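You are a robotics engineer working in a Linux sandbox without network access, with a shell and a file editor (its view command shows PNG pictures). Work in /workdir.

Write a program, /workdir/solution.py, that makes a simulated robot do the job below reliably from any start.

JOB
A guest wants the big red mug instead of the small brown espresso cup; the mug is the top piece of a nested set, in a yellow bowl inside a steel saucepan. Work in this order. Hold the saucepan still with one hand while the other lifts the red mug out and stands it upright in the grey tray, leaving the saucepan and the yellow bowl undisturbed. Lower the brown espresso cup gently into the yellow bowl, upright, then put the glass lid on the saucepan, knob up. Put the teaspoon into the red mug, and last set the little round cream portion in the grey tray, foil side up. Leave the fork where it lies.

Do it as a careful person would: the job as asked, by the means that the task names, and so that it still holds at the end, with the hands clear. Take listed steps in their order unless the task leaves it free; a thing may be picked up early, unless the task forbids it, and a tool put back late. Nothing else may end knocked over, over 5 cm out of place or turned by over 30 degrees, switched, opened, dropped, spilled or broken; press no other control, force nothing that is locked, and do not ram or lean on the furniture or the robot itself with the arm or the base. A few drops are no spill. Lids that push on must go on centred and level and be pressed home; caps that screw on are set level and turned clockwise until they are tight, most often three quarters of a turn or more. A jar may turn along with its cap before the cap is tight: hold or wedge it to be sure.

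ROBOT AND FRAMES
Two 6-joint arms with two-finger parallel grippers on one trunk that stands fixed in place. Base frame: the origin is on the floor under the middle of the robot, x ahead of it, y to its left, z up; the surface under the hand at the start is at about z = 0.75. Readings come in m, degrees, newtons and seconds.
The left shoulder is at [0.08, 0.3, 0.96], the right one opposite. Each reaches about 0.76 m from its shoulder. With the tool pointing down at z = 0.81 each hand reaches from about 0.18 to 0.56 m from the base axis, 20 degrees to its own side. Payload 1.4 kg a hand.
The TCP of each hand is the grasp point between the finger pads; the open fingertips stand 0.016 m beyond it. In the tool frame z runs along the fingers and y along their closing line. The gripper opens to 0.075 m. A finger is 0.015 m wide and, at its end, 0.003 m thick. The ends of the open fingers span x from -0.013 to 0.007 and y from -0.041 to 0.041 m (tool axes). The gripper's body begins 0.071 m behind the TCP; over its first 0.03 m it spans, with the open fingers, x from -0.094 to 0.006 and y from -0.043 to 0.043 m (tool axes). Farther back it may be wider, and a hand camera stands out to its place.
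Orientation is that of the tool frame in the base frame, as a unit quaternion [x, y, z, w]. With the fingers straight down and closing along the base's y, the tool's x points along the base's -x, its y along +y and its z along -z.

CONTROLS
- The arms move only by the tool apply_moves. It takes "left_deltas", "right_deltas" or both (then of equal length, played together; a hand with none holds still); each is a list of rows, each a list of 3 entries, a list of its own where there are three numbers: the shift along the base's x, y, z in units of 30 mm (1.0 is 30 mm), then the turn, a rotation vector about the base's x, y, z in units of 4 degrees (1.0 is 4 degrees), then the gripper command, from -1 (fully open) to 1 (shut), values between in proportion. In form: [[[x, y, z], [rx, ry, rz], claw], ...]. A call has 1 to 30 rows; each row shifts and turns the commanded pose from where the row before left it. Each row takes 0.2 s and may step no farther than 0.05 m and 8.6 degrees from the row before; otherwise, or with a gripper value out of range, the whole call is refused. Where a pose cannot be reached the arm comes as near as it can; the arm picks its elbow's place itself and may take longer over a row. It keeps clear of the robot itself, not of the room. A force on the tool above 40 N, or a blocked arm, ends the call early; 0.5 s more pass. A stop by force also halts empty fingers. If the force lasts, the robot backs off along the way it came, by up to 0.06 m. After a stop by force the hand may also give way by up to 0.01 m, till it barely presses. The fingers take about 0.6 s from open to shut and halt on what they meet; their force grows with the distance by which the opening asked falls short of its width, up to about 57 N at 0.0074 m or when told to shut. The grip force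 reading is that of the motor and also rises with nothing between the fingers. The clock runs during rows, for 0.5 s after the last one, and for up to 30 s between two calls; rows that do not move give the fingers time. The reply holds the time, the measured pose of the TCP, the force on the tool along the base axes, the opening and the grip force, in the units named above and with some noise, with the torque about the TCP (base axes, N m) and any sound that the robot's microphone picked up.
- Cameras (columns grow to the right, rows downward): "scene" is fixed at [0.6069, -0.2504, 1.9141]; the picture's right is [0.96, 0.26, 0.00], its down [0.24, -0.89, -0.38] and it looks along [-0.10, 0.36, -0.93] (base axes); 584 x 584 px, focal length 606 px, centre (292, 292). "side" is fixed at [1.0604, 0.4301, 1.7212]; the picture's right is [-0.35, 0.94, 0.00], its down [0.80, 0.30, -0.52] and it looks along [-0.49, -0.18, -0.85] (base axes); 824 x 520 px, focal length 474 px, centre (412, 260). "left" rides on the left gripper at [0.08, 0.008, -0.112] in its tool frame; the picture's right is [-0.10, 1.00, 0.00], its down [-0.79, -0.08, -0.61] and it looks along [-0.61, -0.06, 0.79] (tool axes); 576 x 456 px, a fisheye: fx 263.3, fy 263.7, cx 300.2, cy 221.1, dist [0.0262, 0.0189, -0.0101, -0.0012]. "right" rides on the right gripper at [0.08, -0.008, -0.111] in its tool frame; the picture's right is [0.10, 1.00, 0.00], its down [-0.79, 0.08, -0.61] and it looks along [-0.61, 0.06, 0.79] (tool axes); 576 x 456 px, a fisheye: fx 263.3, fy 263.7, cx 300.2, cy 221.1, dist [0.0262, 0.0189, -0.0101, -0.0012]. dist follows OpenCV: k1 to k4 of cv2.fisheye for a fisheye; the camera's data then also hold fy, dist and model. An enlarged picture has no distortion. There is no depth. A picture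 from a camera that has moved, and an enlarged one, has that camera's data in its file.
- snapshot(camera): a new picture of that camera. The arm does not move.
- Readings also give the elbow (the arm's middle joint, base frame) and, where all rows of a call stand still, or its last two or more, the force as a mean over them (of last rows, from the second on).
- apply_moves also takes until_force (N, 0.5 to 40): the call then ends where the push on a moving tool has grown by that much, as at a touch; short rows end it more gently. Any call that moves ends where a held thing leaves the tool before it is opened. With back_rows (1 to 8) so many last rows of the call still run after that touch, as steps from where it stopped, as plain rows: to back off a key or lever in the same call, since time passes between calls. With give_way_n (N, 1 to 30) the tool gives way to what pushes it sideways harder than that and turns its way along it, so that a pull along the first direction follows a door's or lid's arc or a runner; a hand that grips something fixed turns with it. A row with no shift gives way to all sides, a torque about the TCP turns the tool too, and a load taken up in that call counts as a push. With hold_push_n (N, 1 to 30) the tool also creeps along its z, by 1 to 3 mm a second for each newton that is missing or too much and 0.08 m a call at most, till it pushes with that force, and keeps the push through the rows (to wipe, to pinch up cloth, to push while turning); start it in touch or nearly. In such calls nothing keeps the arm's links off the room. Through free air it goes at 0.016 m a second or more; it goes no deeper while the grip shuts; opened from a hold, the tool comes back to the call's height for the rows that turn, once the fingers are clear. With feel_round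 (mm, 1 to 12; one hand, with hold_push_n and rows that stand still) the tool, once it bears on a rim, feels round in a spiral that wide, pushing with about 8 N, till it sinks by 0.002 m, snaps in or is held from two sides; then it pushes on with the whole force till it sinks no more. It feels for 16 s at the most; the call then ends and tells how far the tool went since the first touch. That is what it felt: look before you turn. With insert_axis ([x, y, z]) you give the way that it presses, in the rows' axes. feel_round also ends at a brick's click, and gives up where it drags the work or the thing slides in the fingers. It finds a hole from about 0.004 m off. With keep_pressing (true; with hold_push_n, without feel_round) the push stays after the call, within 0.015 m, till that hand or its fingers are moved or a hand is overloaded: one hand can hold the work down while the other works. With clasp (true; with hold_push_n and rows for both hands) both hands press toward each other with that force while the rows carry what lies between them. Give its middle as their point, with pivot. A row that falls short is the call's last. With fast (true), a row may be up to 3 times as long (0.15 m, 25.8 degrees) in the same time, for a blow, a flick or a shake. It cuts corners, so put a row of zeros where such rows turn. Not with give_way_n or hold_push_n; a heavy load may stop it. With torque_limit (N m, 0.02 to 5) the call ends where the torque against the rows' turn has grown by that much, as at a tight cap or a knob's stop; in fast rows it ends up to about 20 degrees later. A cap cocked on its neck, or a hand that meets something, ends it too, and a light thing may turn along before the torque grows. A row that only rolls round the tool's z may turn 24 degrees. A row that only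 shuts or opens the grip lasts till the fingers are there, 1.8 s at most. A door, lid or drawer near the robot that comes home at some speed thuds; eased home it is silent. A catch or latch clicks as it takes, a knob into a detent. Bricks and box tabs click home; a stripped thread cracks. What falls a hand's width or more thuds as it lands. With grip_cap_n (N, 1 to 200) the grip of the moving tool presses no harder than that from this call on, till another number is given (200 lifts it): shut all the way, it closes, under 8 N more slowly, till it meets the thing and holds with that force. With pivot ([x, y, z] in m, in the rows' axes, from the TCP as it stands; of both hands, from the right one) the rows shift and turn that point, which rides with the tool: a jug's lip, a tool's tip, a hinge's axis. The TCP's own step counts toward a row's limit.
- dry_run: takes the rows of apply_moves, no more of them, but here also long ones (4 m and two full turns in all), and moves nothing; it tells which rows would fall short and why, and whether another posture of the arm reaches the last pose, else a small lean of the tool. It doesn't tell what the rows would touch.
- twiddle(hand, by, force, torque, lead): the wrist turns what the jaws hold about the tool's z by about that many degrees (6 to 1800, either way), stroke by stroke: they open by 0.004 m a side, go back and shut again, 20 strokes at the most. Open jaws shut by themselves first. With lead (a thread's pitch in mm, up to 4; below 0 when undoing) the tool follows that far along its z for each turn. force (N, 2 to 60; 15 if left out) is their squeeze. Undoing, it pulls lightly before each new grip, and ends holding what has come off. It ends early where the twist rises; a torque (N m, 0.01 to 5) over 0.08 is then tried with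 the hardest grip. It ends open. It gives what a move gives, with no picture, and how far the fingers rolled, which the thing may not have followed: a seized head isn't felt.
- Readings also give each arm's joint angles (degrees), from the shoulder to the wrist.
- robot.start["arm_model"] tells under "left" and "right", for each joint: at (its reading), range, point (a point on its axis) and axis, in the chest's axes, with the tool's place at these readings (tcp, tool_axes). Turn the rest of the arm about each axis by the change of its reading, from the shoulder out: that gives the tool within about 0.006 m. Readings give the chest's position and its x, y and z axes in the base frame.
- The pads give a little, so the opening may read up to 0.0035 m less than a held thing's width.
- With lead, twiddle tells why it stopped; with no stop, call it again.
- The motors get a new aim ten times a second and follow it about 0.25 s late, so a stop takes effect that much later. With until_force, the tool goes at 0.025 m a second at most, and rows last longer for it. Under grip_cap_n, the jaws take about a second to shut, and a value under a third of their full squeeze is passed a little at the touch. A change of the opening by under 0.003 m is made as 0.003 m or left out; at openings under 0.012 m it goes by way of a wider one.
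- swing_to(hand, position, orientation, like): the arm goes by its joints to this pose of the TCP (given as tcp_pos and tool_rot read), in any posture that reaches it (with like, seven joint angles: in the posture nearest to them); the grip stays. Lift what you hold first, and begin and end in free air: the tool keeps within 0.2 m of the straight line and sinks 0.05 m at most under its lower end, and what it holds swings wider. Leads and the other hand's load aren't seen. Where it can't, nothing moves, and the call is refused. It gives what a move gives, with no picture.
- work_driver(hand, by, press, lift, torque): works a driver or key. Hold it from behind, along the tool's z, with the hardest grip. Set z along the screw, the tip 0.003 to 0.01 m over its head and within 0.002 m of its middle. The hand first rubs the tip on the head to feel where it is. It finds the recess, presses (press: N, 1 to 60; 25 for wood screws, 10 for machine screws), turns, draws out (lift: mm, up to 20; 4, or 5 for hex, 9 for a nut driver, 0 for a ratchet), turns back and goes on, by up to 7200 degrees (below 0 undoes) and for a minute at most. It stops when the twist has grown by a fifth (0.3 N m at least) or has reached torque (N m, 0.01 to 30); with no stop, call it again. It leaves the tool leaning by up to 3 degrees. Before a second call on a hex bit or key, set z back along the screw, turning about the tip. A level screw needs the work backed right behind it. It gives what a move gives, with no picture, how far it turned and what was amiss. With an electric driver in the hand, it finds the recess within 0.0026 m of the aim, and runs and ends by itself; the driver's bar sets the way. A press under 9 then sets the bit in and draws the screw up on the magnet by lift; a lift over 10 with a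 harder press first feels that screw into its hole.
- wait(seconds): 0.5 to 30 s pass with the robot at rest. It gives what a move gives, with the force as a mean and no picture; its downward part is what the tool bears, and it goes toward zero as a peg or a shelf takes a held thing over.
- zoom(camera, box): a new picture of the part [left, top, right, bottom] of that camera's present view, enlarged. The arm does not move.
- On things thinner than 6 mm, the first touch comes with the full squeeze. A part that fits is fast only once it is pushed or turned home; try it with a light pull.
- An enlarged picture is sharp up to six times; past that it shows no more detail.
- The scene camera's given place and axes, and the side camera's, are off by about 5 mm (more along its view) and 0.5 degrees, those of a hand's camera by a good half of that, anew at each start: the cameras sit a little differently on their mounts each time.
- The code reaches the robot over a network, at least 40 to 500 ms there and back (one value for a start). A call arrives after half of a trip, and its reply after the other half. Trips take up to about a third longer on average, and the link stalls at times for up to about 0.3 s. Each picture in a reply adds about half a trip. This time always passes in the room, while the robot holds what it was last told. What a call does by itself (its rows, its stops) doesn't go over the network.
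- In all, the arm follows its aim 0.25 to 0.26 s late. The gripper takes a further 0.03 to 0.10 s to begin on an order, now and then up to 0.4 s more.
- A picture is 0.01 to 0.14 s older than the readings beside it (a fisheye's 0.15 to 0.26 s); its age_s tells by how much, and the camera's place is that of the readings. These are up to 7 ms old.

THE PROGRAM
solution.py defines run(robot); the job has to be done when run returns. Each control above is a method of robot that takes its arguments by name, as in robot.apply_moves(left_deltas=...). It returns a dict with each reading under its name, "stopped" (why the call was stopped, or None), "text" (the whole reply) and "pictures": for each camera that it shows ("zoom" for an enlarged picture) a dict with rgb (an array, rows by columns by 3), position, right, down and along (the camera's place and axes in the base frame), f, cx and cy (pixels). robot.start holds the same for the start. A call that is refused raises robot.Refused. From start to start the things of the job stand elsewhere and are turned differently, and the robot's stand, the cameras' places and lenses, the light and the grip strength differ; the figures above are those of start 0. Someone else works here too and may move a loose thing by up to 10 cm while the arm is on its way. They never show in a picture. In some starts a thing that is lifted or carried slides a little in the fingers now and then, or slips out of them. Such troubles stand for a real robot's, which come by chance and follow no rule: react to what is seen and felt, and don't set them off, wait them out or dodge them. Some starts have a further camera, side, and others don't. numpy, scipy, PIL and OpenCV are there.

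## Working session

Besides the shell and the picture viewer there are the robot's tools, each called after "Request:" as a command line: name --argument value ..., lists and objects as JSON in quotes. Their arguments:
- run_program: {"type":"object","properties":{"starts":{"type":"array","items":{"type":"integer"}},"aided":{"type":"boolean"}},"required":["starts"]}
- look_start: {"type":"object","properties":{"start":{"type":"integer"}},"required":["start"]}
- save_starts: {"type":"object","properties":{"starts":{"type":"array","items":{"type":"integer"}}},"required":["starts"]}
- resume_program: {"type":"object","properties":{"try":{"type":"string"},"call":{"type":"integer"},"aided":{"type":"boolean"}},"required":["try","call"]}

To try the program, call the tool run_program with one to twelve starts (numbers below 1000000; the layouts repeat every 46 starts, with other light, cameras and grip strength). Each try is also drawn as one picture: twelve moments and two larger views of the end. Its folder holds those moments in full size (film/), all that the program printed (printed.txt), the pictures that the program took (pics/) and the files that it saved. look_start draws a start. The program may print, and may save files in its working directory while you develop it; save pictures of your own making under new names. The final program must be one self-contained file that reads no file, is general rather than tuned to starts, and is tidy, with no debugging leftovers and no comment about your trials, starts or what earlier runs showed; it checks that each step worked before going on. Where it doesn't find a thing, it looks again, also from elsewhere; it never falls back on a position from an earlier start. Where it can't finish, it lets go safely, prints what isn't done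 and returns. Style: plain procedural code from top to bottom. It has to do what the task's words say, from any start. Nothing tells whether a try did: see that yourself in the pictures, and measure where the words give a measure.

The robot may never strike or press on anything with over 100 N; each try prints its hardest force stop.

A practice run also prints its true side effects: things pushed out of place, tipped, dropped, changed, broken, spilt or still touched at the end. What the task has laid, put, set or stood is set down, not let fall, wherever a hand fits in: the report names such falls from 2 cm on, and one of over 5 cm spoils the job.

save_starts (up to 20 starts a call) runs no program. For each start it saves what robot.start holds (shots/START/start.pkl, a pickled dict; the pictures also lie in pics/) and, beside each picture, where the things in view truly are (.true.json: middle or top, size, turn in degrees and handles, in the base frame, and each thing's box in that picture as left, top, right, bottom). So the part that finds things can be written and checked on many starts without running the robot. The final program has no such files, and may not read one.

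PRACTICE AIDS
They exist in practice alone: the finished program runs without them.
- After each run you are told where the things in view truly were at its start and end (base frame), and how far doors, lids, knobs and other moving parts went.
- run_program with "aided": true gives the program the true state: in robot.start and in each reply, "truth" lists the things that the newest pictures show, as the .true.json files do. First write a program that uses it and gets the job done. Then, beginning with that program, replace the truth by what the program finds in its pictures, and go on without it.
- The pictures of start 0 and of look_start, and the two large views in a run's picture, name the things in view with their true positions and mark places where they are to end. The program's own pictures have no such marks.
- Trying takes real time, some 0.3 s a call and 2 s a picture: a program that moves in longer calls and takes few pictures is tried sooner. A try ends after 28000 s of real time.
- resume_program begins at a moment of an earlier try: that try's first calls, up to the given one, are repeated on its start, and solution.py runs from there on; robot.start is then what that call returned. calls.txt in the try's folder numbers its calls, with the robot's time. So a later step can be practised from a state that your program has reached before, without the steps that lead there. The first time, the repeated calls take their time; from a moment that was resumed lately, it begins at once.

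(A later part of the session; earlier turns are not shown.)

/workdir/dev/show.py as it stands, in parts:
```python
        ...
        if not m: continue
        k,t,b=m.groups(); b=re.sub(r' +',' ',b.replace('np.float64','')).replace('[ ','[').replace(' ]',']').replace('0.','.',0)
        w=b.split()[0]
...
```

View /tmp/a.jpg

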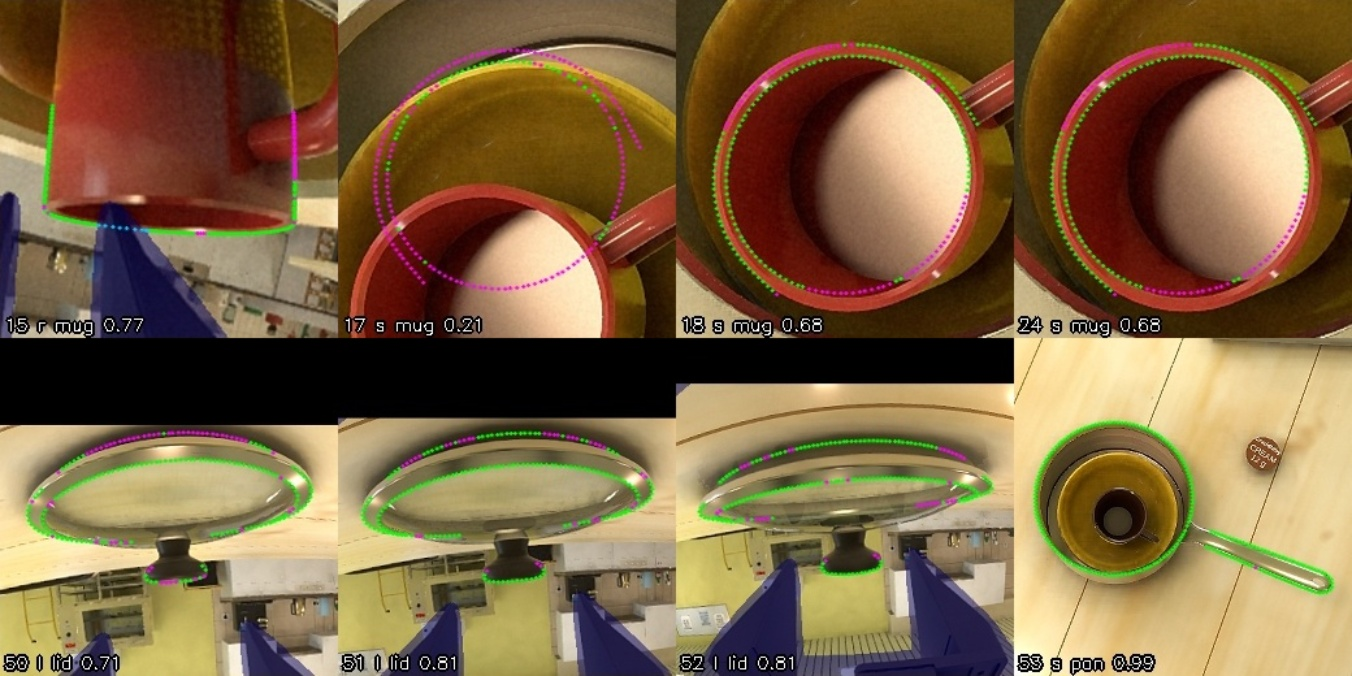

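```bash
cd /workdir; f() { sed 's/offset//; s/doubt //; s/  */ /g; s/np.float64//g; s/drive //; s/runs.022_start//; s/.dbg.txt//' | cut -c1-125; }; grep -l hold_push runs/*/solution.py | tail -3; F=$(grep -l hold_push runs/*/solution.py | tail -1); grep -B14 -A8 hold_push $F | cut -c1-170; grep -i 'drag\|slid' $(dirname $F)/*.txt | head -5 | cut -c1-200; echo; for n in 22 10 42 4 33; do grep -B1 -A0 'jaws left 0 ' runs/022_start$n/dbg.txt | grep jaws | tail -n +5 | awk '{printf "%s/%s ",$6,$7}'; grep 'grip left spoon' runs/022_start$n/dbg.txt | awk 'NR%2==0' | sed 's/.*\[//; s/\]//' | awk '{printf "p%.0f,%s ",180-$2-$3-$4,$5}'; echo; done; sed -n '/===== spoon/,/TROUBLE/p' runs/022_start22/dbg.txt | sed -n '17,28p' | f;  sed -n '/===== spoon/,/TROUBLE/p' runs/022_start10/dbg.txt | sed -n '3,9p' | f
```

```text
runs/009_start25/solution.py
def rows(h, d, n=1, **kw):
    rep = note(ROBOT.apply_moves(**{h + '_deltas': [[(np.array(d)/n/.03).tolist(), [0,0,0], CLAW[h]]]*n}, **kw))
    extra = [l for l in rep['text'].split('\n') if not l.startswith(('left_', 'right_', 'chest', 'time')) and 'allow a turn' not in l]
    print('rows', np.round(np.array(d)*1000), kw, 't', NOW['time'], NOW[h+'_tcp_pos'], NOW[h+'_ft_force'], rep['stopped'], extra)
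def run(robot):
    begin(robot)
    h='left'
    move(h,[0.55,0.33,0.95],tool_axes(0,50));grip(h,0.0,grip_cap_n=20)
    for rad,z0,pitch,roll,F in((0.085,0.78,50,0,10),(0.05,0.795,64,55,10),(0.085,0.78,64,55,10),(0.05,0.795,55,0,10),(0.03,0.80,58,0,10)):
        c=truth('saucepan lid');b=bearing(h,c);u=np.array([np.cos(np.radians(b)),np.sin(np.radians(b)),0])
        R=tool_axes(b,pitch,roll)
        tip=np.r_[c[:2],z0]-rad*u
        move(h,tip-R[:,2]*.016+[0,0,.03],R)
        move(h,tip-R[:,2]*.016,R)
        rows(h,[0,0,0],8,hold_push_n=F,insert_axis=[0,0,-1])
        truth('saucepan lid')
        zoom_at('side',pose(h)[0]-R[:,2]*.03,0.25)
        rows(h,-u*.03,10,hold_push_n=F,insert_axis=[0,0,-1]);truth('saucepan lid')
        rows(h,[0,0,.08],4)

0.013/16.3 0.0127/16.5 0.013/15.0 0.0119/17.2 p-4,-9. p-3,-11. p-3,-12. p-8,-16. 
0.0122/19.6 p0,-0. p0,0. 
0.0121/16.6 p-3,15. 
0.0128/18.3 0.0121/21.3 p5,-3. p-5,11. 
0.0398/52.9 0.0115/18.9 0.012/19.5 p-27,2. p1,-16. 
[222 402s] l 6 at [0.234 0.373 0.776] miss [ 0.9 -0.4 -0.2] [-0.2 -0. -0.2] bias [ 2. 1. -2.] elb 137 F [0.5, -1.1, 0.6] 
[223 402s] LOOK l spoon 0.004 q 0.78 [0.1 0.5 2.2] [-0.6 -0.4 -0.5] [ 1. -2. 4.] #83
[224 404s] l 3 at [0.233 0.372 0.775] miss [ 1.4 -0.1 1.4] [ 0.3 -0.3 -0.2] bias [ 3. 0. -2.] elb 138 F [2.4, -2.0, -2.3] 
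[225 406s] l 2 at [0.234 0.372 0.776] miss [ 0.3 -0.1 -0.3] [-0.2 -0.1 0.1] bias [ 4. 0. -1.] elb 138 F [1.4, 1.3, -1.8] 
[226 407s] l 3 at [0.236 0.372 0.772] miss [-1.6 0.3 -0.9] [ 0. 0.7 -0. ] bias [ 4. -0. -1.] elb 138 F [0.7, 0.1, 0.9] contac
[227 408s] l 1 at [0.229 0.372 0.769] miss [-2.4 -0.1 -1.4] [0. 0.4 0.2] bias [ 4. -0. -1.] elb 138 F [0.5, -0.2, 3.2] contac
[228 409s] l 1 at [0.229 0.372 0.768] miss [-9.9 -0.8 -4.7] [-0.1 1.9 0.1] bias [ 4. -0. -1.] elb 139 F [2.6, -2.6, 6.2] cont
[229 410s] l 1 at [0.228 0.373 0.768] miss [-16.5 -1.6 -7.8] [-1. 2.9 0.2] bias [ 4. -0. -1.] elb 139 F [0.7, -2.0, 12.0] con
[229 410s] touched early -3.2
[230 411s] jaws left 0 0.013 16.3
[231 413s] !! stopped in row 5 (left hand): the held thing left the tool; the commanded pose is now the measured one ['stoppe
[231 413s] TROUBLE stopped in row 5 (left hand): the held thing left the tool; the commanded pose is now the measured one
[180 331s] grip left spoon value 1.38 [ 18. 56. 56. 76. 6. -45.]
[181 338s] jaws left 0.075 0.0746 0.0
[181 338s] travel left height 0.881 space 0.101
[182 344s] l 29 at [0.498 0.417 0.877] miss [-16.4 -6.5 4. ] [-1.4 4.4 0.3] bias [ 1. -1. -1.] elb 34 F [-11.5, -2.8, -3.2] 
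[183 346s] l 6 at [0.496 0.415 0.874] miss [-14.7 -4. 7.1] [-1.5 3.5 -0.2] bias [-16. -7. 4.] elb 35 F [5.4, 2.0, -0.8] 
[183 346s] TROUBLE the left hand does not get where it is sent
[193 358s] ===== spoon
```

```bash
cd /workdir; ls; wc -l dev/*.py; ls runs | tail -20
```

```text
dev
dev_old1
dev_old2
pics
runs
shots
solution.py
start0
    6 dev/build.py
   24 dev/data.py
   76 dev/dbg.py
    6 dev/ed.py
   11 dev/env.py
   14 dev/grid.py
   74 dev/gt.py
   72 dev/kin.py
   67 dev/lib.py
    2 dev/logs.py
    9 dev/mont.py
   67 dev/mot0.py
  146 dev/p1_base.py
  136 dev/p2_move.py
  212 dev/p3_see.py
  288 dev/p3b_find.py
  185 dev/p4_plan.py
   96 dev/p5_grips.py
  284 dev/p6_job.py
    6 dev/pick.py
   37 dev/show.py
   15 dev/tab.py
   28 dev/x_collect.py
   37 dev/x_dry.py
   15 dev/x_lift.py
 1913 total
019_start488
019_start492
019_start493
019_start496
019_start499
019_start503
020_start1
020_start2
021_start10
021_start19
021_start25
021_start5
022_start10
022_start22
022_start25
022_start28
022_start33
022_start36
022_start4
022_start42
```

```bash
cd /workdir; cat dev/p1_base.py dev/p2_move.py
```

```text
"""Swap the red mug for the espresso cup in the nested set, then serve spoon and cream.

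The fixed cameras find the things; each hand's own camera then guides the last centimetres.
Poses are 4 x 4 matrices in the base frame, lengths are in metres.
"""
import cv2
import numpy as np
from scipy.spatial.transform import Rotation

TABLE = 0.75
OPEN = 0.075
SIDE = {'left': 1, 'right': -1}

NOW = {}       # the newest readings
HAND = {}      # what is known of each hand: its aim, its errors, what it holds
THING = {}     # pose of each thing that has been found
ROBOT = None


class Trouble(Exception):
    """A step went wrong and has to be begun again."""


# ---------------------------------------------------------------- geometry

def shift(x=0., y=0., z=0.):
    x, y, z = np.broadcast_arrays(x, y, z)
    T = np.tile(np.eye(4), x.shape + (1, 1))
    T[..., :3, 3] = np.stack([x, y, z], -1)
    return T


def turn(vector):
    vector = np.asarray(vector, float)
    T = np.tile(np.eye(4), vector.shape[:-1] + (1, 1))
    T[..., :3, :3] = Rotation.from_rotvec(vector.reshape(-1, 3)).as_matrix().reshape(vector.shape + (3,))
    return T


def pose_of(position, quaternion):
    return shift(*position) @ turn(Rotation.from_quat(quaternion).as_rotvec())


def spin(axis, degrees):
    return turn(np.multiply.outer(np.radians(degrees), np.eye(3)['xyz'.index(axis)]))


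def nudge(T, by):
    """T shifted by the first three numbers and turned about its own origin by the last three."""
    by = np.asarray(by, float)
    moved = turn(by[..., 3:]) @ T
    moved[..., :3, 3] = T[..., :3, 3] + by[..., :3]
    return moved


def gap(A, B):
    """The six numbers that nudge A to B."""
    R = B[..., :3, :3] @ np.swapaxes(A[..., :3, :3], -1, -2)
    vector = Rotation.from_matrix(R.reshape(-1, 3, 3)).as_rotvec().reshape(R.shape[:-1])
    return np.concatenate([B[..., :3, 3] - A[..., :3, 3], vector], -1)


def apply(T, points):
    return points @ np.swapaxes(T[..., :3, :3], -1, -2) + T[..., None, :3, 3]


def length(v):
    return np.linalg.norm(v, axis=-1)


def tilt(T):
    return np.degrees(np.arccos(np.clip(T[..., 2, 2], -1, 1)))


def heading(T):
    return np.degrees(np.arctan2(T[..., 1, 0], T[..., 0, 0]))


def levelled(T):
    axis = np.cross(T[..., :3, 2], [0, 0, 1])
    axis = axis * (np.radians(tilt(T)) / (length(axis) + 1e-12))[..., None]
    return nudge(T, np.concatenate([0 * axis, axis], -1))


def combos(*values):
    return [v.ravel() for v in np.meshgrid(*values, indexing='ij')]


def ring(radius, z, count=72):
    a = np.arange(count) * 2 * np.pi / count
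    return np.c_[radius * np.cos(a), radius * np.sin(a), np.full(count, z)]


def pointing(towards, pitch):
    """Tool axes with the fingers swung from straight down by pitch toward a compass direction."""
    return spin('z', towards) @ spin('y', 180 - np.asarray(pitch, float))


# ---------------------------------------------------------------- arm model
# Joints: bearing, shoulder, elbow, wrist pitch, wrist yaw, roll.

SHOULDER_OUT, UPPER_ARM, FOREARM, WRIST = .02, .264, .2522, .074
WRIST_TO_TCP = np.array([.044, 0, .1664])
LOWEST = np.radians([-140, -88, 6, -74.2, -88, -118])
HIGHEST = np.radians([140, 118, 161, 101.8, 88, 118])


def arm_base(hand):
    return np.array([.06, .3 * SIDE[hand], .96])


def arm_points(hand, q):
    """Shoulder, elbow, wrist joint and wrist centre."""
    lean = np.cumsum(q[..., 1:4], -1)
    links = np.array([UPPER_ARM, FOREARM, WRIST])
    zero = 0 * lean[..., :1]
    out = SHOULDER_OUT + np.cumsum(np.concatenate([zero, links * np.sin(lean)], -1), -1)
    up = np.cumsum(np.concatenate([zero, links * np.cos(lean)], -1), -1)
    return arm_base(hand) + np.stack([out * np.cos(q[..., :1]), out * np.sin(q[..., :1]), up], -1)


def forward(hand, q):
    d = np.degrees(q)
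    T = spin('z', d[..., 0]) @ spin('y', d[..., 1:4].sum(-1)) @ spin('x', d[..., 4]) @ spin('z', d[..., 5])
    T[..., :3, 3] = arm_points(hand, q)[..., 3, :] + T[..., :3, :3] @ WRIST_TO_TCP
    return T


def inverse(hand, T):
    """Joint angles for tool poses, and how far (radians) they are from the nearest limit."""
    R = T[..., :3, :3]
    centre = T[..., :3, 3] - R @ WRIST_TO_TCP - arm_base(hand)
    bearing = np.arctan2(centre[..., 1], centre[..., 0])
    c, s = np.cos(bearing)[..., None], np.sin(bearing)[..., None]
    ahead, across = c * R[..., 0, :] + s * R[..., 1, :], c * R[..., 1, :] - s * R[..., 0, :]
    lean = np.arctan2(ahead[..., 2], R[..., 2, 2]) % (2 * np.pi)
    out = length(centre[..., :2]) - SHOULDER_OUT - WRIST * np.sin(lean)
    up = centre[..., 2] - WRIST * np.cos(lean)
    cosine = (out ** 2 + up ** 2 - UPPER_ARM ** 2 - FOREARM ** 2) / (2 * UPPER_ARM * FOREARM)
    elbow = np.arccos(np.clip(cosine, -1, np.cos(LOWEST[2])))
    shoulder = np.arctan2(out, up) - np.arctan2(FOREARM * np.sin(elbow), UPPER_ARM + FOREARM * np.cos(elbow))
    q = np.stack([bearing, shoulder, elbow, lean - shoulder - elbow, -np.arcsin(np.clip(across[..., 2], -1, 1)),
                  np.arctan2(across[..., 0], across[..., 1])], -1)
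    spare = np.minimum(q - LOWEST, HIGHEST - q)
    spare[..., 2] = np.minimum(HIGHEST[2] - elbow, 1.2 * (np.cos(LOWEST[2]) - cosine))
    return q, spare.min(-1)


# ---------------------------------------------------------------- moving
# The joints are soft and stick, so the aim leads each joint by its friction and by the sag of the load.

SOFTNESS = np.array([0, 1 / 80, 1 / 65, 1 / 15, 0, 0])    # radians per N m
PLAY = .17    # degrees by which the first joint trails its motor


def call(control, **arguments):
    reply = getattr(ROBOT, control)(**arguments)
    NOW.update(reply)
    dbg_call(control, arguments, reply)  # DBG
    return reply


def motor_pose(hand):
    return pose_of(NOW[hand + '_tcp_pos'], NOW[hand + '_tool_rot'])


def reading(hand):
    base = arm_base(hand)
    return shift(*base) @ spin('z', -PLAY * HAND[hand]['way'][0]) @ shift(*-base) @ motor_pose(hand)


def corrected(hand, T):
    """A tool pose as read, corrected by what the hand's camera has shown."""
    return shift(*HAND[hand]['offset']) @ T @ HAND[hand]['twist']


def tool(hand):
    return corrected(hand, reading(hand))


def as_read(hand, T):
    return shift(*-HAND[hand]['offset']) @ T @ HAND[hand]['twist'].T


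def opening(hand):
    return NOW[hand + '_gripper_width']


def wake(hand):
    HAND[hand] = dict(aim=motor_pose(hand), bias=np.zeros(6), way=np.zeros(6), claw=-1., load=0.,
                      offset=np.zeros(3), twist=np.eye(4), mount=np.eye(4), gauged=.5, holds=None, grip=None)


def sag(hand, q, load):
    """How far each joint gives under a load (N) at the tool."""
    out = length(arm_points(hand, q)[..., :2] - arm_base(hand)[:2])
    lever = np.zeros_like(q)
    lever[..., 1:4] = length(forward(hand, q)[..., None, :2, 3] - arm_base(hand)[:2]) - out[..., :3]
    return SOFTNESS * lever * np.asarray(load)[..., None]


def lead(hand, q, way, load):
    """How far each joint's aim must lie beyond the angle that it is to reach."""
    reach = length(forward(hand, q)[..., :2, 3] - arm_base(hand)[:2])
    friction = np.radians([.17 + PLAY, .2, .25, .17, .25, .22]) + np.multiply.outer(reach, np.radians([0, .8, 0, 0, 0, 0]))
    return friction * way - sag(hand, q, load)


def drive(hand, path, free=True, load=None, **options):
    """Play a path, one pose a row. In free air the error that is left goes into the next aim."""
    h = HAND[hand]
    wanted = as_read(hand, path)
    q = np.clip(inverse(hand, wanted)[0], LOWEST, HIGHEST)
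    last = inverse(hand, reading(hand))[0]
    ways = []
    for k in range(len(q)):
        ahead = q[min(k + 1, len(q) - 1)] - last
        moving = np.abs(ahead) > 8e-4
        h['way'] = np.where(moving, np.sign(ahead), h['way'])
        last = np.where(moving, q[k], last)
        ways.append(h['way'])
    loads = np.linspace(h['load'], h['load'] if load is None else load, len(q) + 1)[1:]
    h['load'] = loads[-1]
    biased = np.clip(inverse(hand, nudge(wanted, h['bias']))[0], LOWEST, HIGHEST)
    rows = []
    for aim in forward(hand, np.clip(biased + lead(hand, q, np.array(ways), loads), LOWEST, HIGHEST)):
        step = gap(h['aim'], aim)
        parts = int(max(length(step[:3]) / .048, length(step[3:]) / .145)) + 1
        rows += [[(step[:3] / parts / .03).tolist(), (np.degrees(step[3:]) / parts / 4).tolist(), h['claw']]] * parts
        h['aim'] = aim
    for first in range(0, len(rows), 30):
        reply = call('apply_moves', **{hand + '_deltas': rows[first:first + 30]}, **options)
        if reply['stopped'] or any('out of reach' in key for key in reply):
            h.update(aim=motor_pose(hand), bias=np.zeros(6))
            if reply['stopped']:
                h['way'] = np.zeros(6)
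                raise Trouble(reply['stopped'])
            h['aim'] = forward(hand, inverse(hand, reading(hand))[0] + lead(hand, q[-1], h['way'], h['load']))
            return
    miss = gap(reading(hand), forward(hand, q[-1]))
    dbg_drive(hand, len(rows), miss, free)  # DBG
    if free:
        h['bias'] = np.clip(h['bias'] + miss, [-.03] * 3 + [-.08] * 3, [.03] * 3 + [.08] * 3)


def eased(distance, angle, step):
    """Fractions of a move, row by row, that begin and end slowly."""
    rows = int(np.ceil(1.4 * max(distance / step, angle / (4 * step)))) + 1
    return .5 - .5 * np.cos(np.pi * np.arange(1, rows + 1) / rows)


def line(start, end, step):
    whole = gap(start, end)
    return nudge(start, np.outer(eased(length(whole[:3]), length(whole[3:]), step), whole))


def settle(hand, target, within):
    """Make up what is left of a move. If that doesn't help, the hand is touching something and stops pushing."""
    bias = HAND[hand]['bias']
    for tries in range(4):
        miss = gap(tool(hand), target)
        if length(miss[:3]) < within and length(miss[3:]) < 15 * within:
            return
        if tries and length(miss[:3]) > max(.012, within):
            raise Trouble('the %s hand does not get where it is sent' % hand)
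        if tries < 3:
            drive(hand, line(tool(hand), target, .006))
    HAND[hand]['bias'] = bias


def glide(hand, target, step=.012, within=.002):
    """Go straight to a pose through free air."""
    drive(hand, line(tool(hand), target, step))
    settle(hand, target, within)


def set_jaws(hand, width, force=200):
    h = HAND[hand]
    h['claw'] = float(np.clip(1 - 2 * width / OPEN, -1, 1))
    if call('apply_moves', **{hand + '_deltas': [[[0, 0, 0], [0, 0, 0], h['claw']]]}, grip_cap_n=force)['stopped']:
        h.update(aim=motor_pose(hand), bias=np.zeros(6), way=np.zeros(6))
    dbg('jaws', hand, width, opening(hand), NOW[hand + '_grasp_force'])  # DBG
```

```bash
cd /workdir; cat dev/p3_see.py dev/p3b_find.py
```

```text
# ---------------------------------------------------------------- fitting outlines to pictures
# Each thing's frame has its origin on its underside and its x along its handle (the spoon's: toward its bowl).
# A shape is a list of parts. A part is a set of points, whose outline in the picture is an edge of a given tone.

TONES = {'dark': (-.33, -.33, -.33), 'red': (1, -1.2, 0), 'grey': (-.8, 0, 1), 'yellow': (.4, .6, -1.3), 'any': None}


def part(points, tone, solid=True, keep=lambda p, eye: p[:, 0] < 9):
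    return np.array(points, float), tone, solid, keep


def mirrored(half):
    return np.r_[half, np.array(half)[::-1] * [1, -1, 1]]


def rings(*profile):
    return np.concatenate([ring(radius, z) for radius, z in profile])


def facing(points, eye):
    """1 for points of a round thing on the eye's side, -1 on the far side; more the higher the eye is."""
    return points[:, :2] @ eye[:2] / length(points[:, :2]) / length(eye[:2]) + 1.5 * eye[2] / length(eye)


def rectangle(x, y, z):
    return mirrored([(x, y - .006, z), (x - .006, y, z), (.006 - x, y, z), (-x, y - .006, z)])


FINGER = np.array([(-.04, .0375, -.034), (-.022, .0375, -.004), (-.008, .0375, .0095), (.004, .0375, .012),
                   (.004, .0405, .0158), (.004, .042, .011), (.004, .0437, .004), (.004, .0455, -.005),
                   (.004, .048, -.013), (.004, .051, -.021), (.004, .056, -.032), (.004, .0595, -.042),
                   (.004, .063, -.056)])
PAN_HANDLE = mirrored([(.1, .0085, .078), (.15, .01, .083), (.2, .0113, .087), (.248, .012, .092), (.257, .008, .093),
                       (.261, .002, .093)])
SPOON_HANDLE = mirrored([(.023, .003, .007), (.003, .004, .009), (-.025, .0056, .007), (-.0595, .0075, .003),
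                         (-.0645, .0035, .002)])
SHAPES = {
    'fingers': [part(FINGER * [1, side, 1], 'dark', False, lambda p, eye: (p[:, 0] > .003) | (np.abs(p[:, 0] + .022) < .008))
                for side in (1, -1)],
    'pan': [part(ring(.0885, .0915), 'any'), part(PAN_HANDLE, 'any', False, lambda p, eye: p[:, 0] > .115)],
    'bowl': [part(ring(.069, .059), 'yellow')],
    'mug': [part(rings((.0396, .094), (.0396, .04)), 'red', keep=lambda p, eye: p[:, 2] > .06),
            part(ring(.0358, .095), 'any', keep=lambda p, eye: p[:, 2] < eye[2] - .02)],
    'cup': [part(ring(.032, .0595), 'dark'), part(ring(.029, .06), 'dark')],
    'lid': [part(rings((.0803, 0), (.088, .0095), (.09, .0115)), 'any',
                 keep=lambda p, eye: ((p[:, 2] < 1e-4) | (p[:, 2] > .009)) & (facing(p, eye) > -.4)),
            part(ring(.0817, .014), 'any', keep=lambda p, eye: facing(p, eye) > .2),
            part(rings((.012, .058), (.0185, .0565), (.0203, .054), (.019, .051), (.011, .044)), 'dark',
                 keep=lambda p, eye: p[:, 2] > .048)],
    'cream': [part(rings((.0208, .019), (.0145, .001)), 'dark')],
    'spoon': [part(SPOON_HANDLE, 'any', False, lambda p, eye: p[:, 0] < .018),
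              *2 * [part(ring(1, .008) * [.0205, .0135, 1] + [.044, 0, 0], 'any')]],    # the bowl tells it from a fork
    'spoon handle': [part(SPOON_HANDLE, 'any', False, lambda p, eye: p[:, 0] < .018)],
    'tray': [part(rectangle(.102, .1125, .028), 'grey')],
}


def as_view(picture):
    """A picture with its camera's pose and lens."""
    T = shift(*picture['position'])
    T[:3, :3] = Rotation.from_matrix(np.c_[picture['right'], picture['down'], picture['along']]).as_matrix()
    rgb = np.asarray(picture['rgb'], np.float32)
    return dict(T=T, rgb=rgb, focal=np.array([picture['f'], picture.get('fy', picture['f'])]),
                centre=np.array([picture['cx'], picture['cy']]) - .5, seen=np.ones(rgb.shape[:2], np.uint8),
                dist=picture['dist'] if picture.get('model') == 'fisheye' else None)


def project(view, points):
    local = (points - view['T'][:3, 3]) @ view['T'][:3, :3]
    if view['dist'] is None:
        return view['centre'] + view['focal'] * local[..., :2] / np.maximum(local[..., 2:], 1e-3)
    off = np.hypot(local[..., :1], local[..., 1:2]) + 1e-9
    angle = np.arctan2(off, local[..., 2:])
    bent = angle * np.polyval([*view['dist'][::-1], 1], np.minimum(angle * angle, 1.6))
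    return view['centre'] + view['focal'] * local[..., :2] * (bent / off)


def sample(image, pixels):
    pixels = np.clip(pixels, -9, 9999).astype(np.float32)
    return cv2.remap(image, pixels[..., 0], pixels[..., 1], cv2.INTER_LINEAR)


def outline(points, eye):
    """The points that bound a convex solid as seen from eye, in order."""
    ahead = points.mean(0) - eye
    flat = (points - eye) @ np.linalg.svd(ahead[None])[2][1:].T / ((points - eye) @ ahead)[:, None]
    return points[cv2.convexHull(flat.astype(np.float32), returnPoints=False)[:, 0]]


def spaced(corners, spacing):
    loop = np.r_[corners, corners[:1]]
    run = np.r_[0, np.cumsum(length(np.diff(loop, axis=0)))]
    return np.stack([np.interp(np.arange(0, run[-1], spacing), run, axis) for axis in loop.T], -1)


def hide(view, T, points):
    """Mark what a convex solid covers in the picture."""
    edge = spaced(outline(apply(T, points), view['T'][:3, 3]), .005)
    edge = [np.clip(project(view, edge), -3000, 3000).astype(np.int32)]
    cv2.fillPoly(view['seen'], edge, 0)
    cv2.polylines(view['seen'], edge, True, 0, 7)


def trace(view, name, T, count):
    """Points spread over the shape's outline, with their outward normals in the picture and their tones."""
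    eye = apply(np.linalg.inv(T), view['T'][None, :3, 3])[0]
    found = []
    for corners, tone, solid, keep in SHAPES[name]:
        points = spaced(outline(corners, eye) if solid else corners, .0005)
        pixels = project(view, apply(T, points))
        along = np.roll(pixels, -1, 0) - np.roll(pixels, 1, 0)
        normals = along[:, ::-1] * [1, -1] / (length(along)[:, None] + 1e-9)
        normals *= np.sign(((pixels - pixels.mean(0)) * normals).sum())
        shown = np.where(sample(view['seen'], pixels[None])[0], 1, .3)
        found.append((points, normals, np.full(len(points), tone), length(along) * keep(points, eye) * shown))
    points, normals, tones, extent = (np.concatenate(column) for column in zip(*found))
    chosen = np.searchsorted(np.cumsum(extent), (np.arange(count) + .5) / count * extent.sum())
    return points[chosen], normals[chosen], tones[chosen]


def contrast(step, tone):
    """How much a change of colour, from outside to inside, looks like an edge of this tone."""
    if TONES[tone] is not None:
        return np.maximum(step @ np.float32(TONES[tone]), 0)
    mean = step.mean(-1, keepdims=True)
    return np.sqrt(mean[..., 0] ** 2 + 2 * ((step - mean) ** 2).sum(-1))


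def compass(normals):
    return np.round(np.arctan2(normals[:, 1], normals[:, 0]) * 8 / np.pi).astype(int) % 16


def edge_maps(view, tones, directions):
    """For each tone and each of 16 outward directions, how clear an edge there is at each pixel."""
    smooth = cv2.GaussianBlur(view['rgb'], (0, 0), 1.)
    level = smooth.mean(-1, keepdims=True) + 25
    dx, dy = (cv2.Sobel(smooth, -1, *order) / (-3 * level) for order in ((1, 0), (0, 1)))
    maps = {}
    for tone, k in set(zip(tones, directions)):
        c, s = float(np.cos(k * np.pi / 8)), float(np.sin(k * np.pi / 8))
        clear = np.maximum(contrast(c * dx + s * dy, tone) - contrast(s * dx - c * dy, 'any'), 0)
        maps[tone, k] = clear / (clear + .08)
    return maps


def sensitivity(view, T, points, normals, sigma):
    """Pixels that each outline point moves outward for one sigma of each of the pose's six numbers."""
    moved = project(view, apply(nudge(T, np.diag(sigma) * .01), points)) - project(view, apply(T, points))
    return (moved * normals).sum(-1).T * 100


def search(view, name, guess, sigma):
    """The likeliest offsets (in sigmas) from the guess, found by trying many and improving the best."""
    points, normals, tones = trace(view, name, guess, 80)
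    directions = compass(normals)
    maps = edge_maps(view, tones, directions)
    J = sensitivity(view, guess, points, normals, sigma)
    chance = np.random.default_rng(0)
    crowd = np.r_[np.zeros((1, 6)), chance.normal(size=(9000, 6))][:, None]
    for blur, stride in ((4, 5), (3, 3), (2, 2), (1, 1.2), (1, 0)):
        pixels = project(view, apply(nudge(guess, crowd.reshape(-1, 6) * sigma), points))
        seen = sample(view['seen'], pixels)
        score = 0
        for (tone, k), clear in maps.items():
            these = (tones == tone) & (directions == k)
            spread = cv2.blur(cv2.dilate(clear, np.ones((2 * blur - 1,) * 2)), (2 * blur - 1,) * 2)
            score = score + (sample(spread, pixels[:, these]) * seen[:, these]).sum(1)
        score = (score + .25 * (1 - seen).sum(1)) / len(points)
        score = score.reshape(crowd.shape[:2]) - .006 * (crowd ** 2).sum(-1)
        best = crowd[np.arange(len(crowd)), score.argmax(1)][np.argsort(-score.max(1))[:40]]
        scatter = np.linalg.inv(J.T @ J / len(J) / (stride / 2 + 1e-6) ** 2 + 4 * np.eye(6))
        crowd = best[:, None] + np.r_[np.zeros((1, 6)), chance.normal(size=(50, 6)) @ np.linalg.cholesky(scatter).T]
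    return best


def refine(view, name, guess, sigma, offset):
    """Draw the outline onto the nearest edges. Returns the pose and the share of the outline that lies on one."""
    smooth = cv2.GaussianBlur(view['rgb'], (0, 0), .8)
    across = np.arange(-6, 6.01, .5)
    for reach in (3, 3, 2, 2, 1.5, 1.5, 1.5):
        T = nudge(guess, offset * sigma)
        points, normals, tones = trace(view, name, T, 200)
        pixels = project(view, apply(T, points))[:, None] + normals[:, None] * across[:, None]
        seen = sample(view['seen'], pixels)[:, 6:-6].min(1) > 0
        colours = sample(smooth, pixels)
        steps = (colours[:, :-4] - colours[:, 4:]) / (colours.mean((1, 2), keepdims=True) + 25)
        strength = np.zeros(steps.shape[:2])
        for tone in set(tones):
            strength[tones == tone] = contrast(steps[tones == tone], tone)
        before, here, after = strength[:, :-2], strength[:, 1:-1], strength[:, 2:]
        peaks = (here >= before) & (here > after)
        places = across[3:-3] + .25 * peaks * (before - after) / np.minimum(before - 2 * here + after, -1e-9)
        choice = np.arange(len(points)), (peaks * here * np.exp(-.5 * (places / reach) ** 2)).argmax(1)
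        miss, clear = places[choice], (peaks * here)[choice]
        weight = seen * clear / (clear + .05) / (1 + (2 * miss / reach) ** 2) * 80 / len(points)
        J = sensitivity(view, T, points, normals, sigma)
        offset = offset + np.linalg.solve(J.T * weight @ J + np.eye(6), J.T * weight @ miss - offset)
    beside = normals[:, None, ::-1] * [1, -1]
    on_edge = pixels[:, 12:13] + normals[:, None] * miss[:, None, None]
    crossed = contrast((sample(smooth, on_edge + beside) - sample(smooth, on_edge - beside))[:, 0], 'any')
    clear = clear - crossed / (colours.mean((1, 2)) + 25)
    good = seen * np.clip(clear / .06, 0, 1) * np.clip(2 - np.abs(miss), 0, 1)
    dbg_fit(view, name, pixels[:, 12], seen, good, miss)  # DBG
    return nudge(guess, offset * sigma), good.sum() / max(seen.sum(), .3 * len(seen))


def fit(view, name, guess, across, height, lean, yaw):
    """The pose of a shape near a guess that may be off by these amounts (m, m, degrees, degrees), and its quality."""
    sigma = np.r_[across, across, height, np.radians([lean, lean, yaw])]
    return refine(view, name, guess, sigma, search(view, name, guess, sigma)[0])


# ---------------------------------------------------------------- looking with a hand's camera

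BULK = {
    'mug': rings((.04, 0), (.04, .095)), 'cup': rings((.024, 0), (.032, .03), (.032, .06)),
    'lid': rings((.081, 0), (.091, .012), (.06, .024)), 'cream': rings((.015, 0), (.021, .019)),
    'pan': rings((.085, 0), (.089, .092)),
    'spoon': mirrored([(-.065, .008, .002), (.065, .014, .008)]),
}
HAS_YAW = ('pan', 'spoon', 'tray')


def hide_hand(view, T, width):
    """Mark what the fingers and the gripper's body cover."""
    for side in (1, -1):
        finger = [(.004, 0, .016), (.004, .003, .016), (-.008, 0, .014), (-.09, 0, -.066), (.004, 0, -.07),
                  (.004, .026, -.05), (.004, .028, -.07)]
        hide(view, T, (np.array(finger) + [0, width / 2, 0]) * [1, side, 1])
    hide(view, T, np.c_[tuple(combos([-.09, .008], [-.06, .06], [-.062, -.1]))])
    hide(view, T, np.c_[tuple(combos([-.07, -.012], [-.035, .035], [-.1, -.2]))])


def hand_view(hand, picture, but=None):
    """A hand camera's picture, placed by the corrected tool pose, with the hand and what it holds masked."""
    view, h = as_view(picture), HAND[hand]
    view['T'] = tool(hand) @ h['mount'] @ np.linalg.inv(motor_pose(hand)) @ view['T']
    if view['dist'] is not None:
        view['seen'] = cv2.circle(0 * view['seen'], tuple(int(c) for c in view['centre']), 282, 1, -1)
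    hide_hand(view, tool(hand), opening(hand))
    if h['holds'] == 'lid' != but:    # only its band: the glass is clear
        for T in carried(hand) @ spin('z', np.arange(0, 360, 20)):
            hide(view, T, mirrored([(.075, .014, 0), (.09, .016, .012), (.077, .014, .015)]))
    elif h['holds'] in BULK and h['holds'] != but:
        hide(view, carried(hand), BULK[h['holds']])
    return view


def carried(hand):
    return tool(hand) @ np.linalg.inv(HAND[hand]['grip'])


def gauge_mount(hand, picture):
    """Find how the camera really sits, from the outline of the open fingers."""
    found, quality = fit(as_view(picture), 'fingers', motor_pose(hand), .003, .003, .3, .3)
    dbg('mount', hand, np.round(gap(motor_pose(hand), found)[:3] * 1e3, 1), quality)  # DBG
    if quality > HAND[hand]['gauged']:
        HAND[hand].update(mount=np.linalg.inv(found) @ motor_pose(hand), gauged=quality)


def glance(camera):
    return call('snapshot', camera=camera)['pictures'][camera]


def locate(hand, picture, name, doubt):
    """Correct the hand's pose, which may be off by doubt (m), from a thing that it sees. Returns the correction."""
    found, quality = fit(hand_view(hand, picture), name, THING[name], doubt, .75 * doubt, 200 * doubt + .4,
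                         (250 * doubt + 1) * (name in HAS_YAW))
    before = tool(hand)
    dbg_look(hand, name, picture, THING[name], found, quality, doubt)  # DBG
    if quality < (.5 if doubt > .01 else .3):
        raise Trouble('the %s hand does not see the %s where it was' % (hand, name))
    if quality < .5:    # partly covered from so near
        return 0.
    really = THING[name] @ np.linalg.inv(found) @ before
    if length(gap(reading(hand), really)[:3]) > .055 or length(gap(reading(hand), really)[3:]) > .25:
        raise Trouble('the %s is not where it was' % name)
    HAND[hand]['offset'] = really[:3, 3] - reading(hand)[:3, 3]
    HAND[hand]['twist'] = np.linalg.inv(shift(*HAND[hand]['offset']) @ reading(hand)) @ really
    return length(gap(THING[name], found)[:3])


def in_sight(hand, tools, name):
    """The share of a thing's top that the hand's camera sees past the fingers at these poses."""
    start = ROBOT.start
    view = as_view(start['pictures'][hand])
    first = pose_of(start[hand + '_tcp_pos'], start[hand + '_tool_rot'])
    view['seen'] = cv2.circle(0 * view['seen'], tuple(int(c) for c in view['centre']), 260, 1, -1)
    view['seen'][:20] = 0
    hide_hand(view, first, opening(hand))
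    points = apply(first @ np.linalg.inv(tools) @ THING[name], SHAPES[name][-1 if name == 'mug' else 0][0])
    return sample(view['seen'], project(view, points.reshape(-1, *points.shape[-2:]))).mean(-1)


def check_hold(hand, picture, doubt):
    """Find how the held thing sits in the fingers."""
    name = HAND[hand]['holds']
    found, quality = fit(hand_view(hand, picture, name), name, carried(hand), doubt, doubt, 1000 * doubt,
                         1000 * doubt * (name in HAS_YAW))
    dbg_look(hand, name, picture, carried(hand), found, quality, -doubt)  # DBG
    if quality > .5:
        HAND[hand]['grip'] = np.linalg.inv(found) @ tool(hand)
    return quality > .5


# ---------------------------------------------------------------- looking with the fixed cameras

TOPS = {'pan': .09, 'mug': .095, 'tray': .028, 'lid': .012, 'cup': .06, 'cream': .019, 'spoon': .005}
SPAN = {'pan': .55, 'tray': .4}    # width of an enlarged view, for the larger things
NESTED = {'mug': .028, 'cup': .017, 'lid': .087}    # height over the table when in or on the pan
RISE = {}    # how much higher each fixed camera is than given
HANDLES = {'mug': ([.048, .056, .064, .07, .073], [.078, .077, .074, .067, .055], .007),    # radii, heights, half width
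           'cup': ([.038, .044, .05, .053, .054], [.049, .048, .045, .04, .033], .003)}


def fixed_view(camera, picture):
    """A fixed camera's picture with the arms masked."""
    view = as_view(picture)
    view['T'][2, 3] += RISE.get(camera, 0.)
    for hand in SIDE:
        hide_hand(view, tool(hand), opening(hand))
        joints = arm_points(hand, inverse(hand, tool(hand))[0])
        for k in range(3):
            hide(view, np.eye(4), (joints[k:k + 2, None] + ring(.045, 0, 8)).reshape(-1, 3))
    return view


def zoom_on(camera, centre, size):
    """An enlarged view of a fixed camera, size (m) wide."""
    whole = as_view(ROBOT.start['pictures'][camera])
    half = whole['focal'][0] * size / 2 / length(centre - whole['T'][:3, 3])
    corner = np.clip(project(whole, centre) - half, 0, np.array(whole['rgb'].shape[1::-1]) - 2 * half)
    box = [int(edge) for edge in np.r_[corner, corner + 2 * half]]
    return fixed_view(camera, call('zoom', camera=camera, box=box)['pictures']['zoom'])


def on_level(view, T, z, top):
    """The pose slid along the line of sight to its top (m above its origin) until its origin is at the height z."""
    ray = apply(T, np.array([[0, 0, top]]))[0] - view['T'][:3, 3]
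    return shift(*ray * (z - T[2, 3]) / ray[2]) @ T


def from_above(hand, doubt):
    """Correct the hand's place from where the scene camera sees what it holds."""
    name, guess = HAND[hand]['holds'], carried(hand)
    view = zoom_on('scene', guess[:3, 3], .3)
    found, quality = fit(view, name, guess, doubt, .01, 1.5, 0)
    found = on_level(view, found, guess[2, 3], TOPS[name])
    dbg_look(hand, name, None, guess, found, quality, doubt)  # DBG
    if quality > .5:
        HAND[hand]['offset'] += gap(guess, found)[:3]
    return quality > .5


def apart(A, B):
    """The distance between two poses as seen from above."""
    return length(A[..., :2, 3] - B[..., :2, 3])


def in_pan(name):
    return name in THING and 'pan' in THING and apart(THING[name], THING['pan']) < .05


def in_tray(T, inset=0.):
    return (np.abs((np.linalg.inv(THING['tray']) @ T)[:2, 3]) < np.array([.098, .108]) - inset).all()


def level(name, T):
    """The height of a thing's underside when it stands at this place."""
    if name in NESTED and apart(T, THING['pan']) < .05:
        return TABLE + NESTED[name]
    return TABLE + .003 * (name != 'tray' and 'tray' in THING and in_tray(T))


def plan_view(view, z, step):
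    """The picture laid flat on the level z, as a camera high above would see it."""
    x, y = np.meshgrid(np.arange(.1, 1., step), np.arange(.8, -.6, -step))
    pixels = project(view, np.stack([x, y, 0 * x + z], -1))
    rows, columns = np.nonzero(sample(view['seen'], pixels))
    used = np.s_[rows.min():rows.max() + 1, columns.min():columns.max() + 1]
    return dict(rgb=sample(view['rgb'], pixels[used]), seen=sample(view['seen'], pixels[used]), x=x[used], y=y[used],
                T=shift(1e-5, 0, 100) @ spin('x', 180), focal=np.full(2, 100 / step), centre=np.zeros(2), dist=None)


def spot(view, name, step):
    """The poses at which most of a thing's outline lies on edges of a picture, the likeliest first."""
    for other in set(BULK) & set(THING) - {name, 'pan' if name == 'mug' else ''}:
        if name not in ('pan', 'tray'):
            hide(view, THING[other], BULK[other])
    plan = plan_view(view, TABLE + TOPS[name], step)
    (height, width), border = plan['x'].shape, int(.27 / step)
    tones = {tone for _, tone, _, _ in SHAPES[name]}
    maps = edge_maps(plan, *combos(list(tones), range(16)))
    maps = {key: np.pad(clear * plan['seen'], border) for key, clear in maps.items()}
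    best, yaws = np.zeros((2, height, width), np.float32)
    for yaw in np.arange(0, 360, 3) if name in HAS_YAW else [0]:
        points, normals, tones = trace(plan, name, spin('z', yaw), 60)
        pixels = np.round(project(plan, apply(spin('z', yaw), points))).astype(int) + border
        score = sum(maps[tone, k][v:v + height, u:u + width] for (u, v), tone, k in zip(pixels, tones, compass(normals)))
        yaws[score > best] = yaw
        best = np.maximum(best, score)
    poses = []
    for _ in range(3):
        k = np.unravel_index(best.argmax(), best.shape)
        poses.append(shift(plan['x'][k], plan['y'][k], TABLE) @ spin('z', yaws[k]))
        dbg_spot(best[k] / 60)  # DBG
        best[np.hypot(plan['x'] - plan['x'][k], plan['y'] - plan['y'][k]) < .04] = 0
    return [on_level(view, T, level(name, T), TOPS[name]) for T in poses]


def handle_yaw(view, name, T):
    """The turn at which a strip that leaves the wall differs most from what lies beside it."""
    radii, heights, half = HANDLES[name]
    k, across = combos(range(5), [-half - .014, -half / 3, 0, half / 3, half + .014])
    yaws = np.arange(0, 360, 3)
    pixels = project(view, apply(T @ spin('z', yaws), np.c_[np.take(radii, k), across, np.take(heights, k)]))
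    colours = np.log(sample(view['rgb'], pixels) + 20).reshape(len(yaws), 5, 5, 3)
    steps = colours[:, :, 1:4].mean(2, keepdims=True) - colours[:, :, ::4]
    return yaws[contrast(steps, SHAPES[name][0][1]).mean((1, 2)).argmax()]


def examine(camera, name, guess):
    """A thing's pose from an enlarged picture of the place where it should be, or None if it isn't there."""
    view = zoom_on(camera, guess[:3, 3] + [0, 0, TOPS[name]], SPAN.get(name, .26))
    if name == 'pan' and in_pan('lid'):
        hide(view, THING['lid'], BULK['lid'] * [1.1, 1.1, 1])
    height, lean = .004 if camera in RISE else .015, 2 if name == 'lid' else .5
    fits = [fit(view, name, levelled(guess) @ spin('z', yaw), .008, height, lean, 4 * (name in HAS_YAW))
            for yaw in ((0, 90) if name == 'tray' else (0,))]
    found, quality = max(fits, key=lambda both: both[1])
    dbg_look(camera, name, None, guess, on_level(view, found, level(name, found), TOPS[name]), quality, .008)  # DBG
    if quality < {'tray': .65, 'spoon': .55}.get(name, .5):
        return None
    if name == 'pan' and camera not in RISE:    # its size in the picture tells how far off the camera is
        RISE[camera] = TABLE - found[2, 3]
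        return examine(camera, name, shift(z=RISE[camera]) @ found)
    found = on_level(view, found if name == 'lid' else levelled(found), level(name, found), TOPS[name])
    if name in HANDLES:
        found = found @ spin('z', handle_yaw(view, name, found))
    if name == 'mug' and apart(found, THING['pan']) < .05:    # its foot is in the middle, so it leans
        lean = np.cross([0, 0, 1], found[:3, 3] - THING['pan'][:3, 3]) / TOPS[name]
        found = shift(*THING['pan'][:2, 3], found[2, 3]) @ turn(lean) @ spin('z', heading(found))
    return found


def guesses(name):
    """Where to look for a thing, and with which camera: where it was, then all over, ever more closely."""
    cameras = [camera for camera in ('scene', 'side') if camera in ROBOT.start['pictures']]
    if name in THING:
        yield 'scene', THING[name]
    for camera in cameras:
        if name != 'spoon':    # too thin for the whole picture
            for guess in spot(fixed_view(camera, glance(camera)), name, .002):
                yield camera, guess
        for x, y in zip(*combos([.33, .66], [.45, .12, -.25])):
            for guess in spot(zoom_on(camera, np.array([x, y, TABLE]), .5), name, .001)[:2]:
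                yield camera, guess


def find(name):
    for camera, guess in guesses(name):
        found = examine(camera, name, guess)
        if found is not None:
            THING[name] = found
            return
    raise Trouble('the %s is nowhere to be seen' % name)


def bowl_lean():
    """The level part of the bowl's axis: on its narrow foot the bowl leans against the pan's wall."""
    foot = THING['pan'] @ shift(z=.005)
    found, quality = fit(zoom_on('scene', foot[:3, 3] + [0, 0, .06], .26), 'bowl', foot, .001, .001, 9, 0)
    dbg_look('scene', 'bowl', None, foot, found, quality, .014)  # DBG
    if quality < .5:
        raise Trouble('the bowl is not to be seen in the pan')
    return found[:3, 2] * [1, 1, 0]


def spoon_leaning():
    """Whether the scene camera sees the spoon's handle lean on the mug's rim."""
    view = zoom_on('scene', THING['mug'][:3, 3] + [0, 0, .07], .2)
    poses = THING['mug'] @ spin('z', np.arange(0, 360, 20)) @ shift(.004, 0, .057) @ spin('y', 54) @ shift(z=-.005)
    dbg('leaning', 'q %.2f' % max(fit(view, 'spoon handle', T, .003, .003, 5, 7)[1] for T in poses))  # DBG
    return any(fit(view, 'spoon handle', T, .003, .003, 5, 7)[1] > .72 for T in poses)


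def hidden(name):
    """Whether an arm, the lid or the mug keeps the scene camera from seeing a thing where it was."""
    if name not in THING:
        return False
    view = fixed_view('scene', ROBOT.start['pictures']['scene'])
    top = project(view, apply(THING[name], SHAPES[name][0][0]))
    covered = name == 'cup' and in_pan('cup') and in_pan('lid')
    return covered or sample(view['seen'], top[None]).mean() < .6


def spoon_in_mug():
    return {'spoon', 'mug'} <= set(THING) and tilt(THING['spoon']) > 40
```

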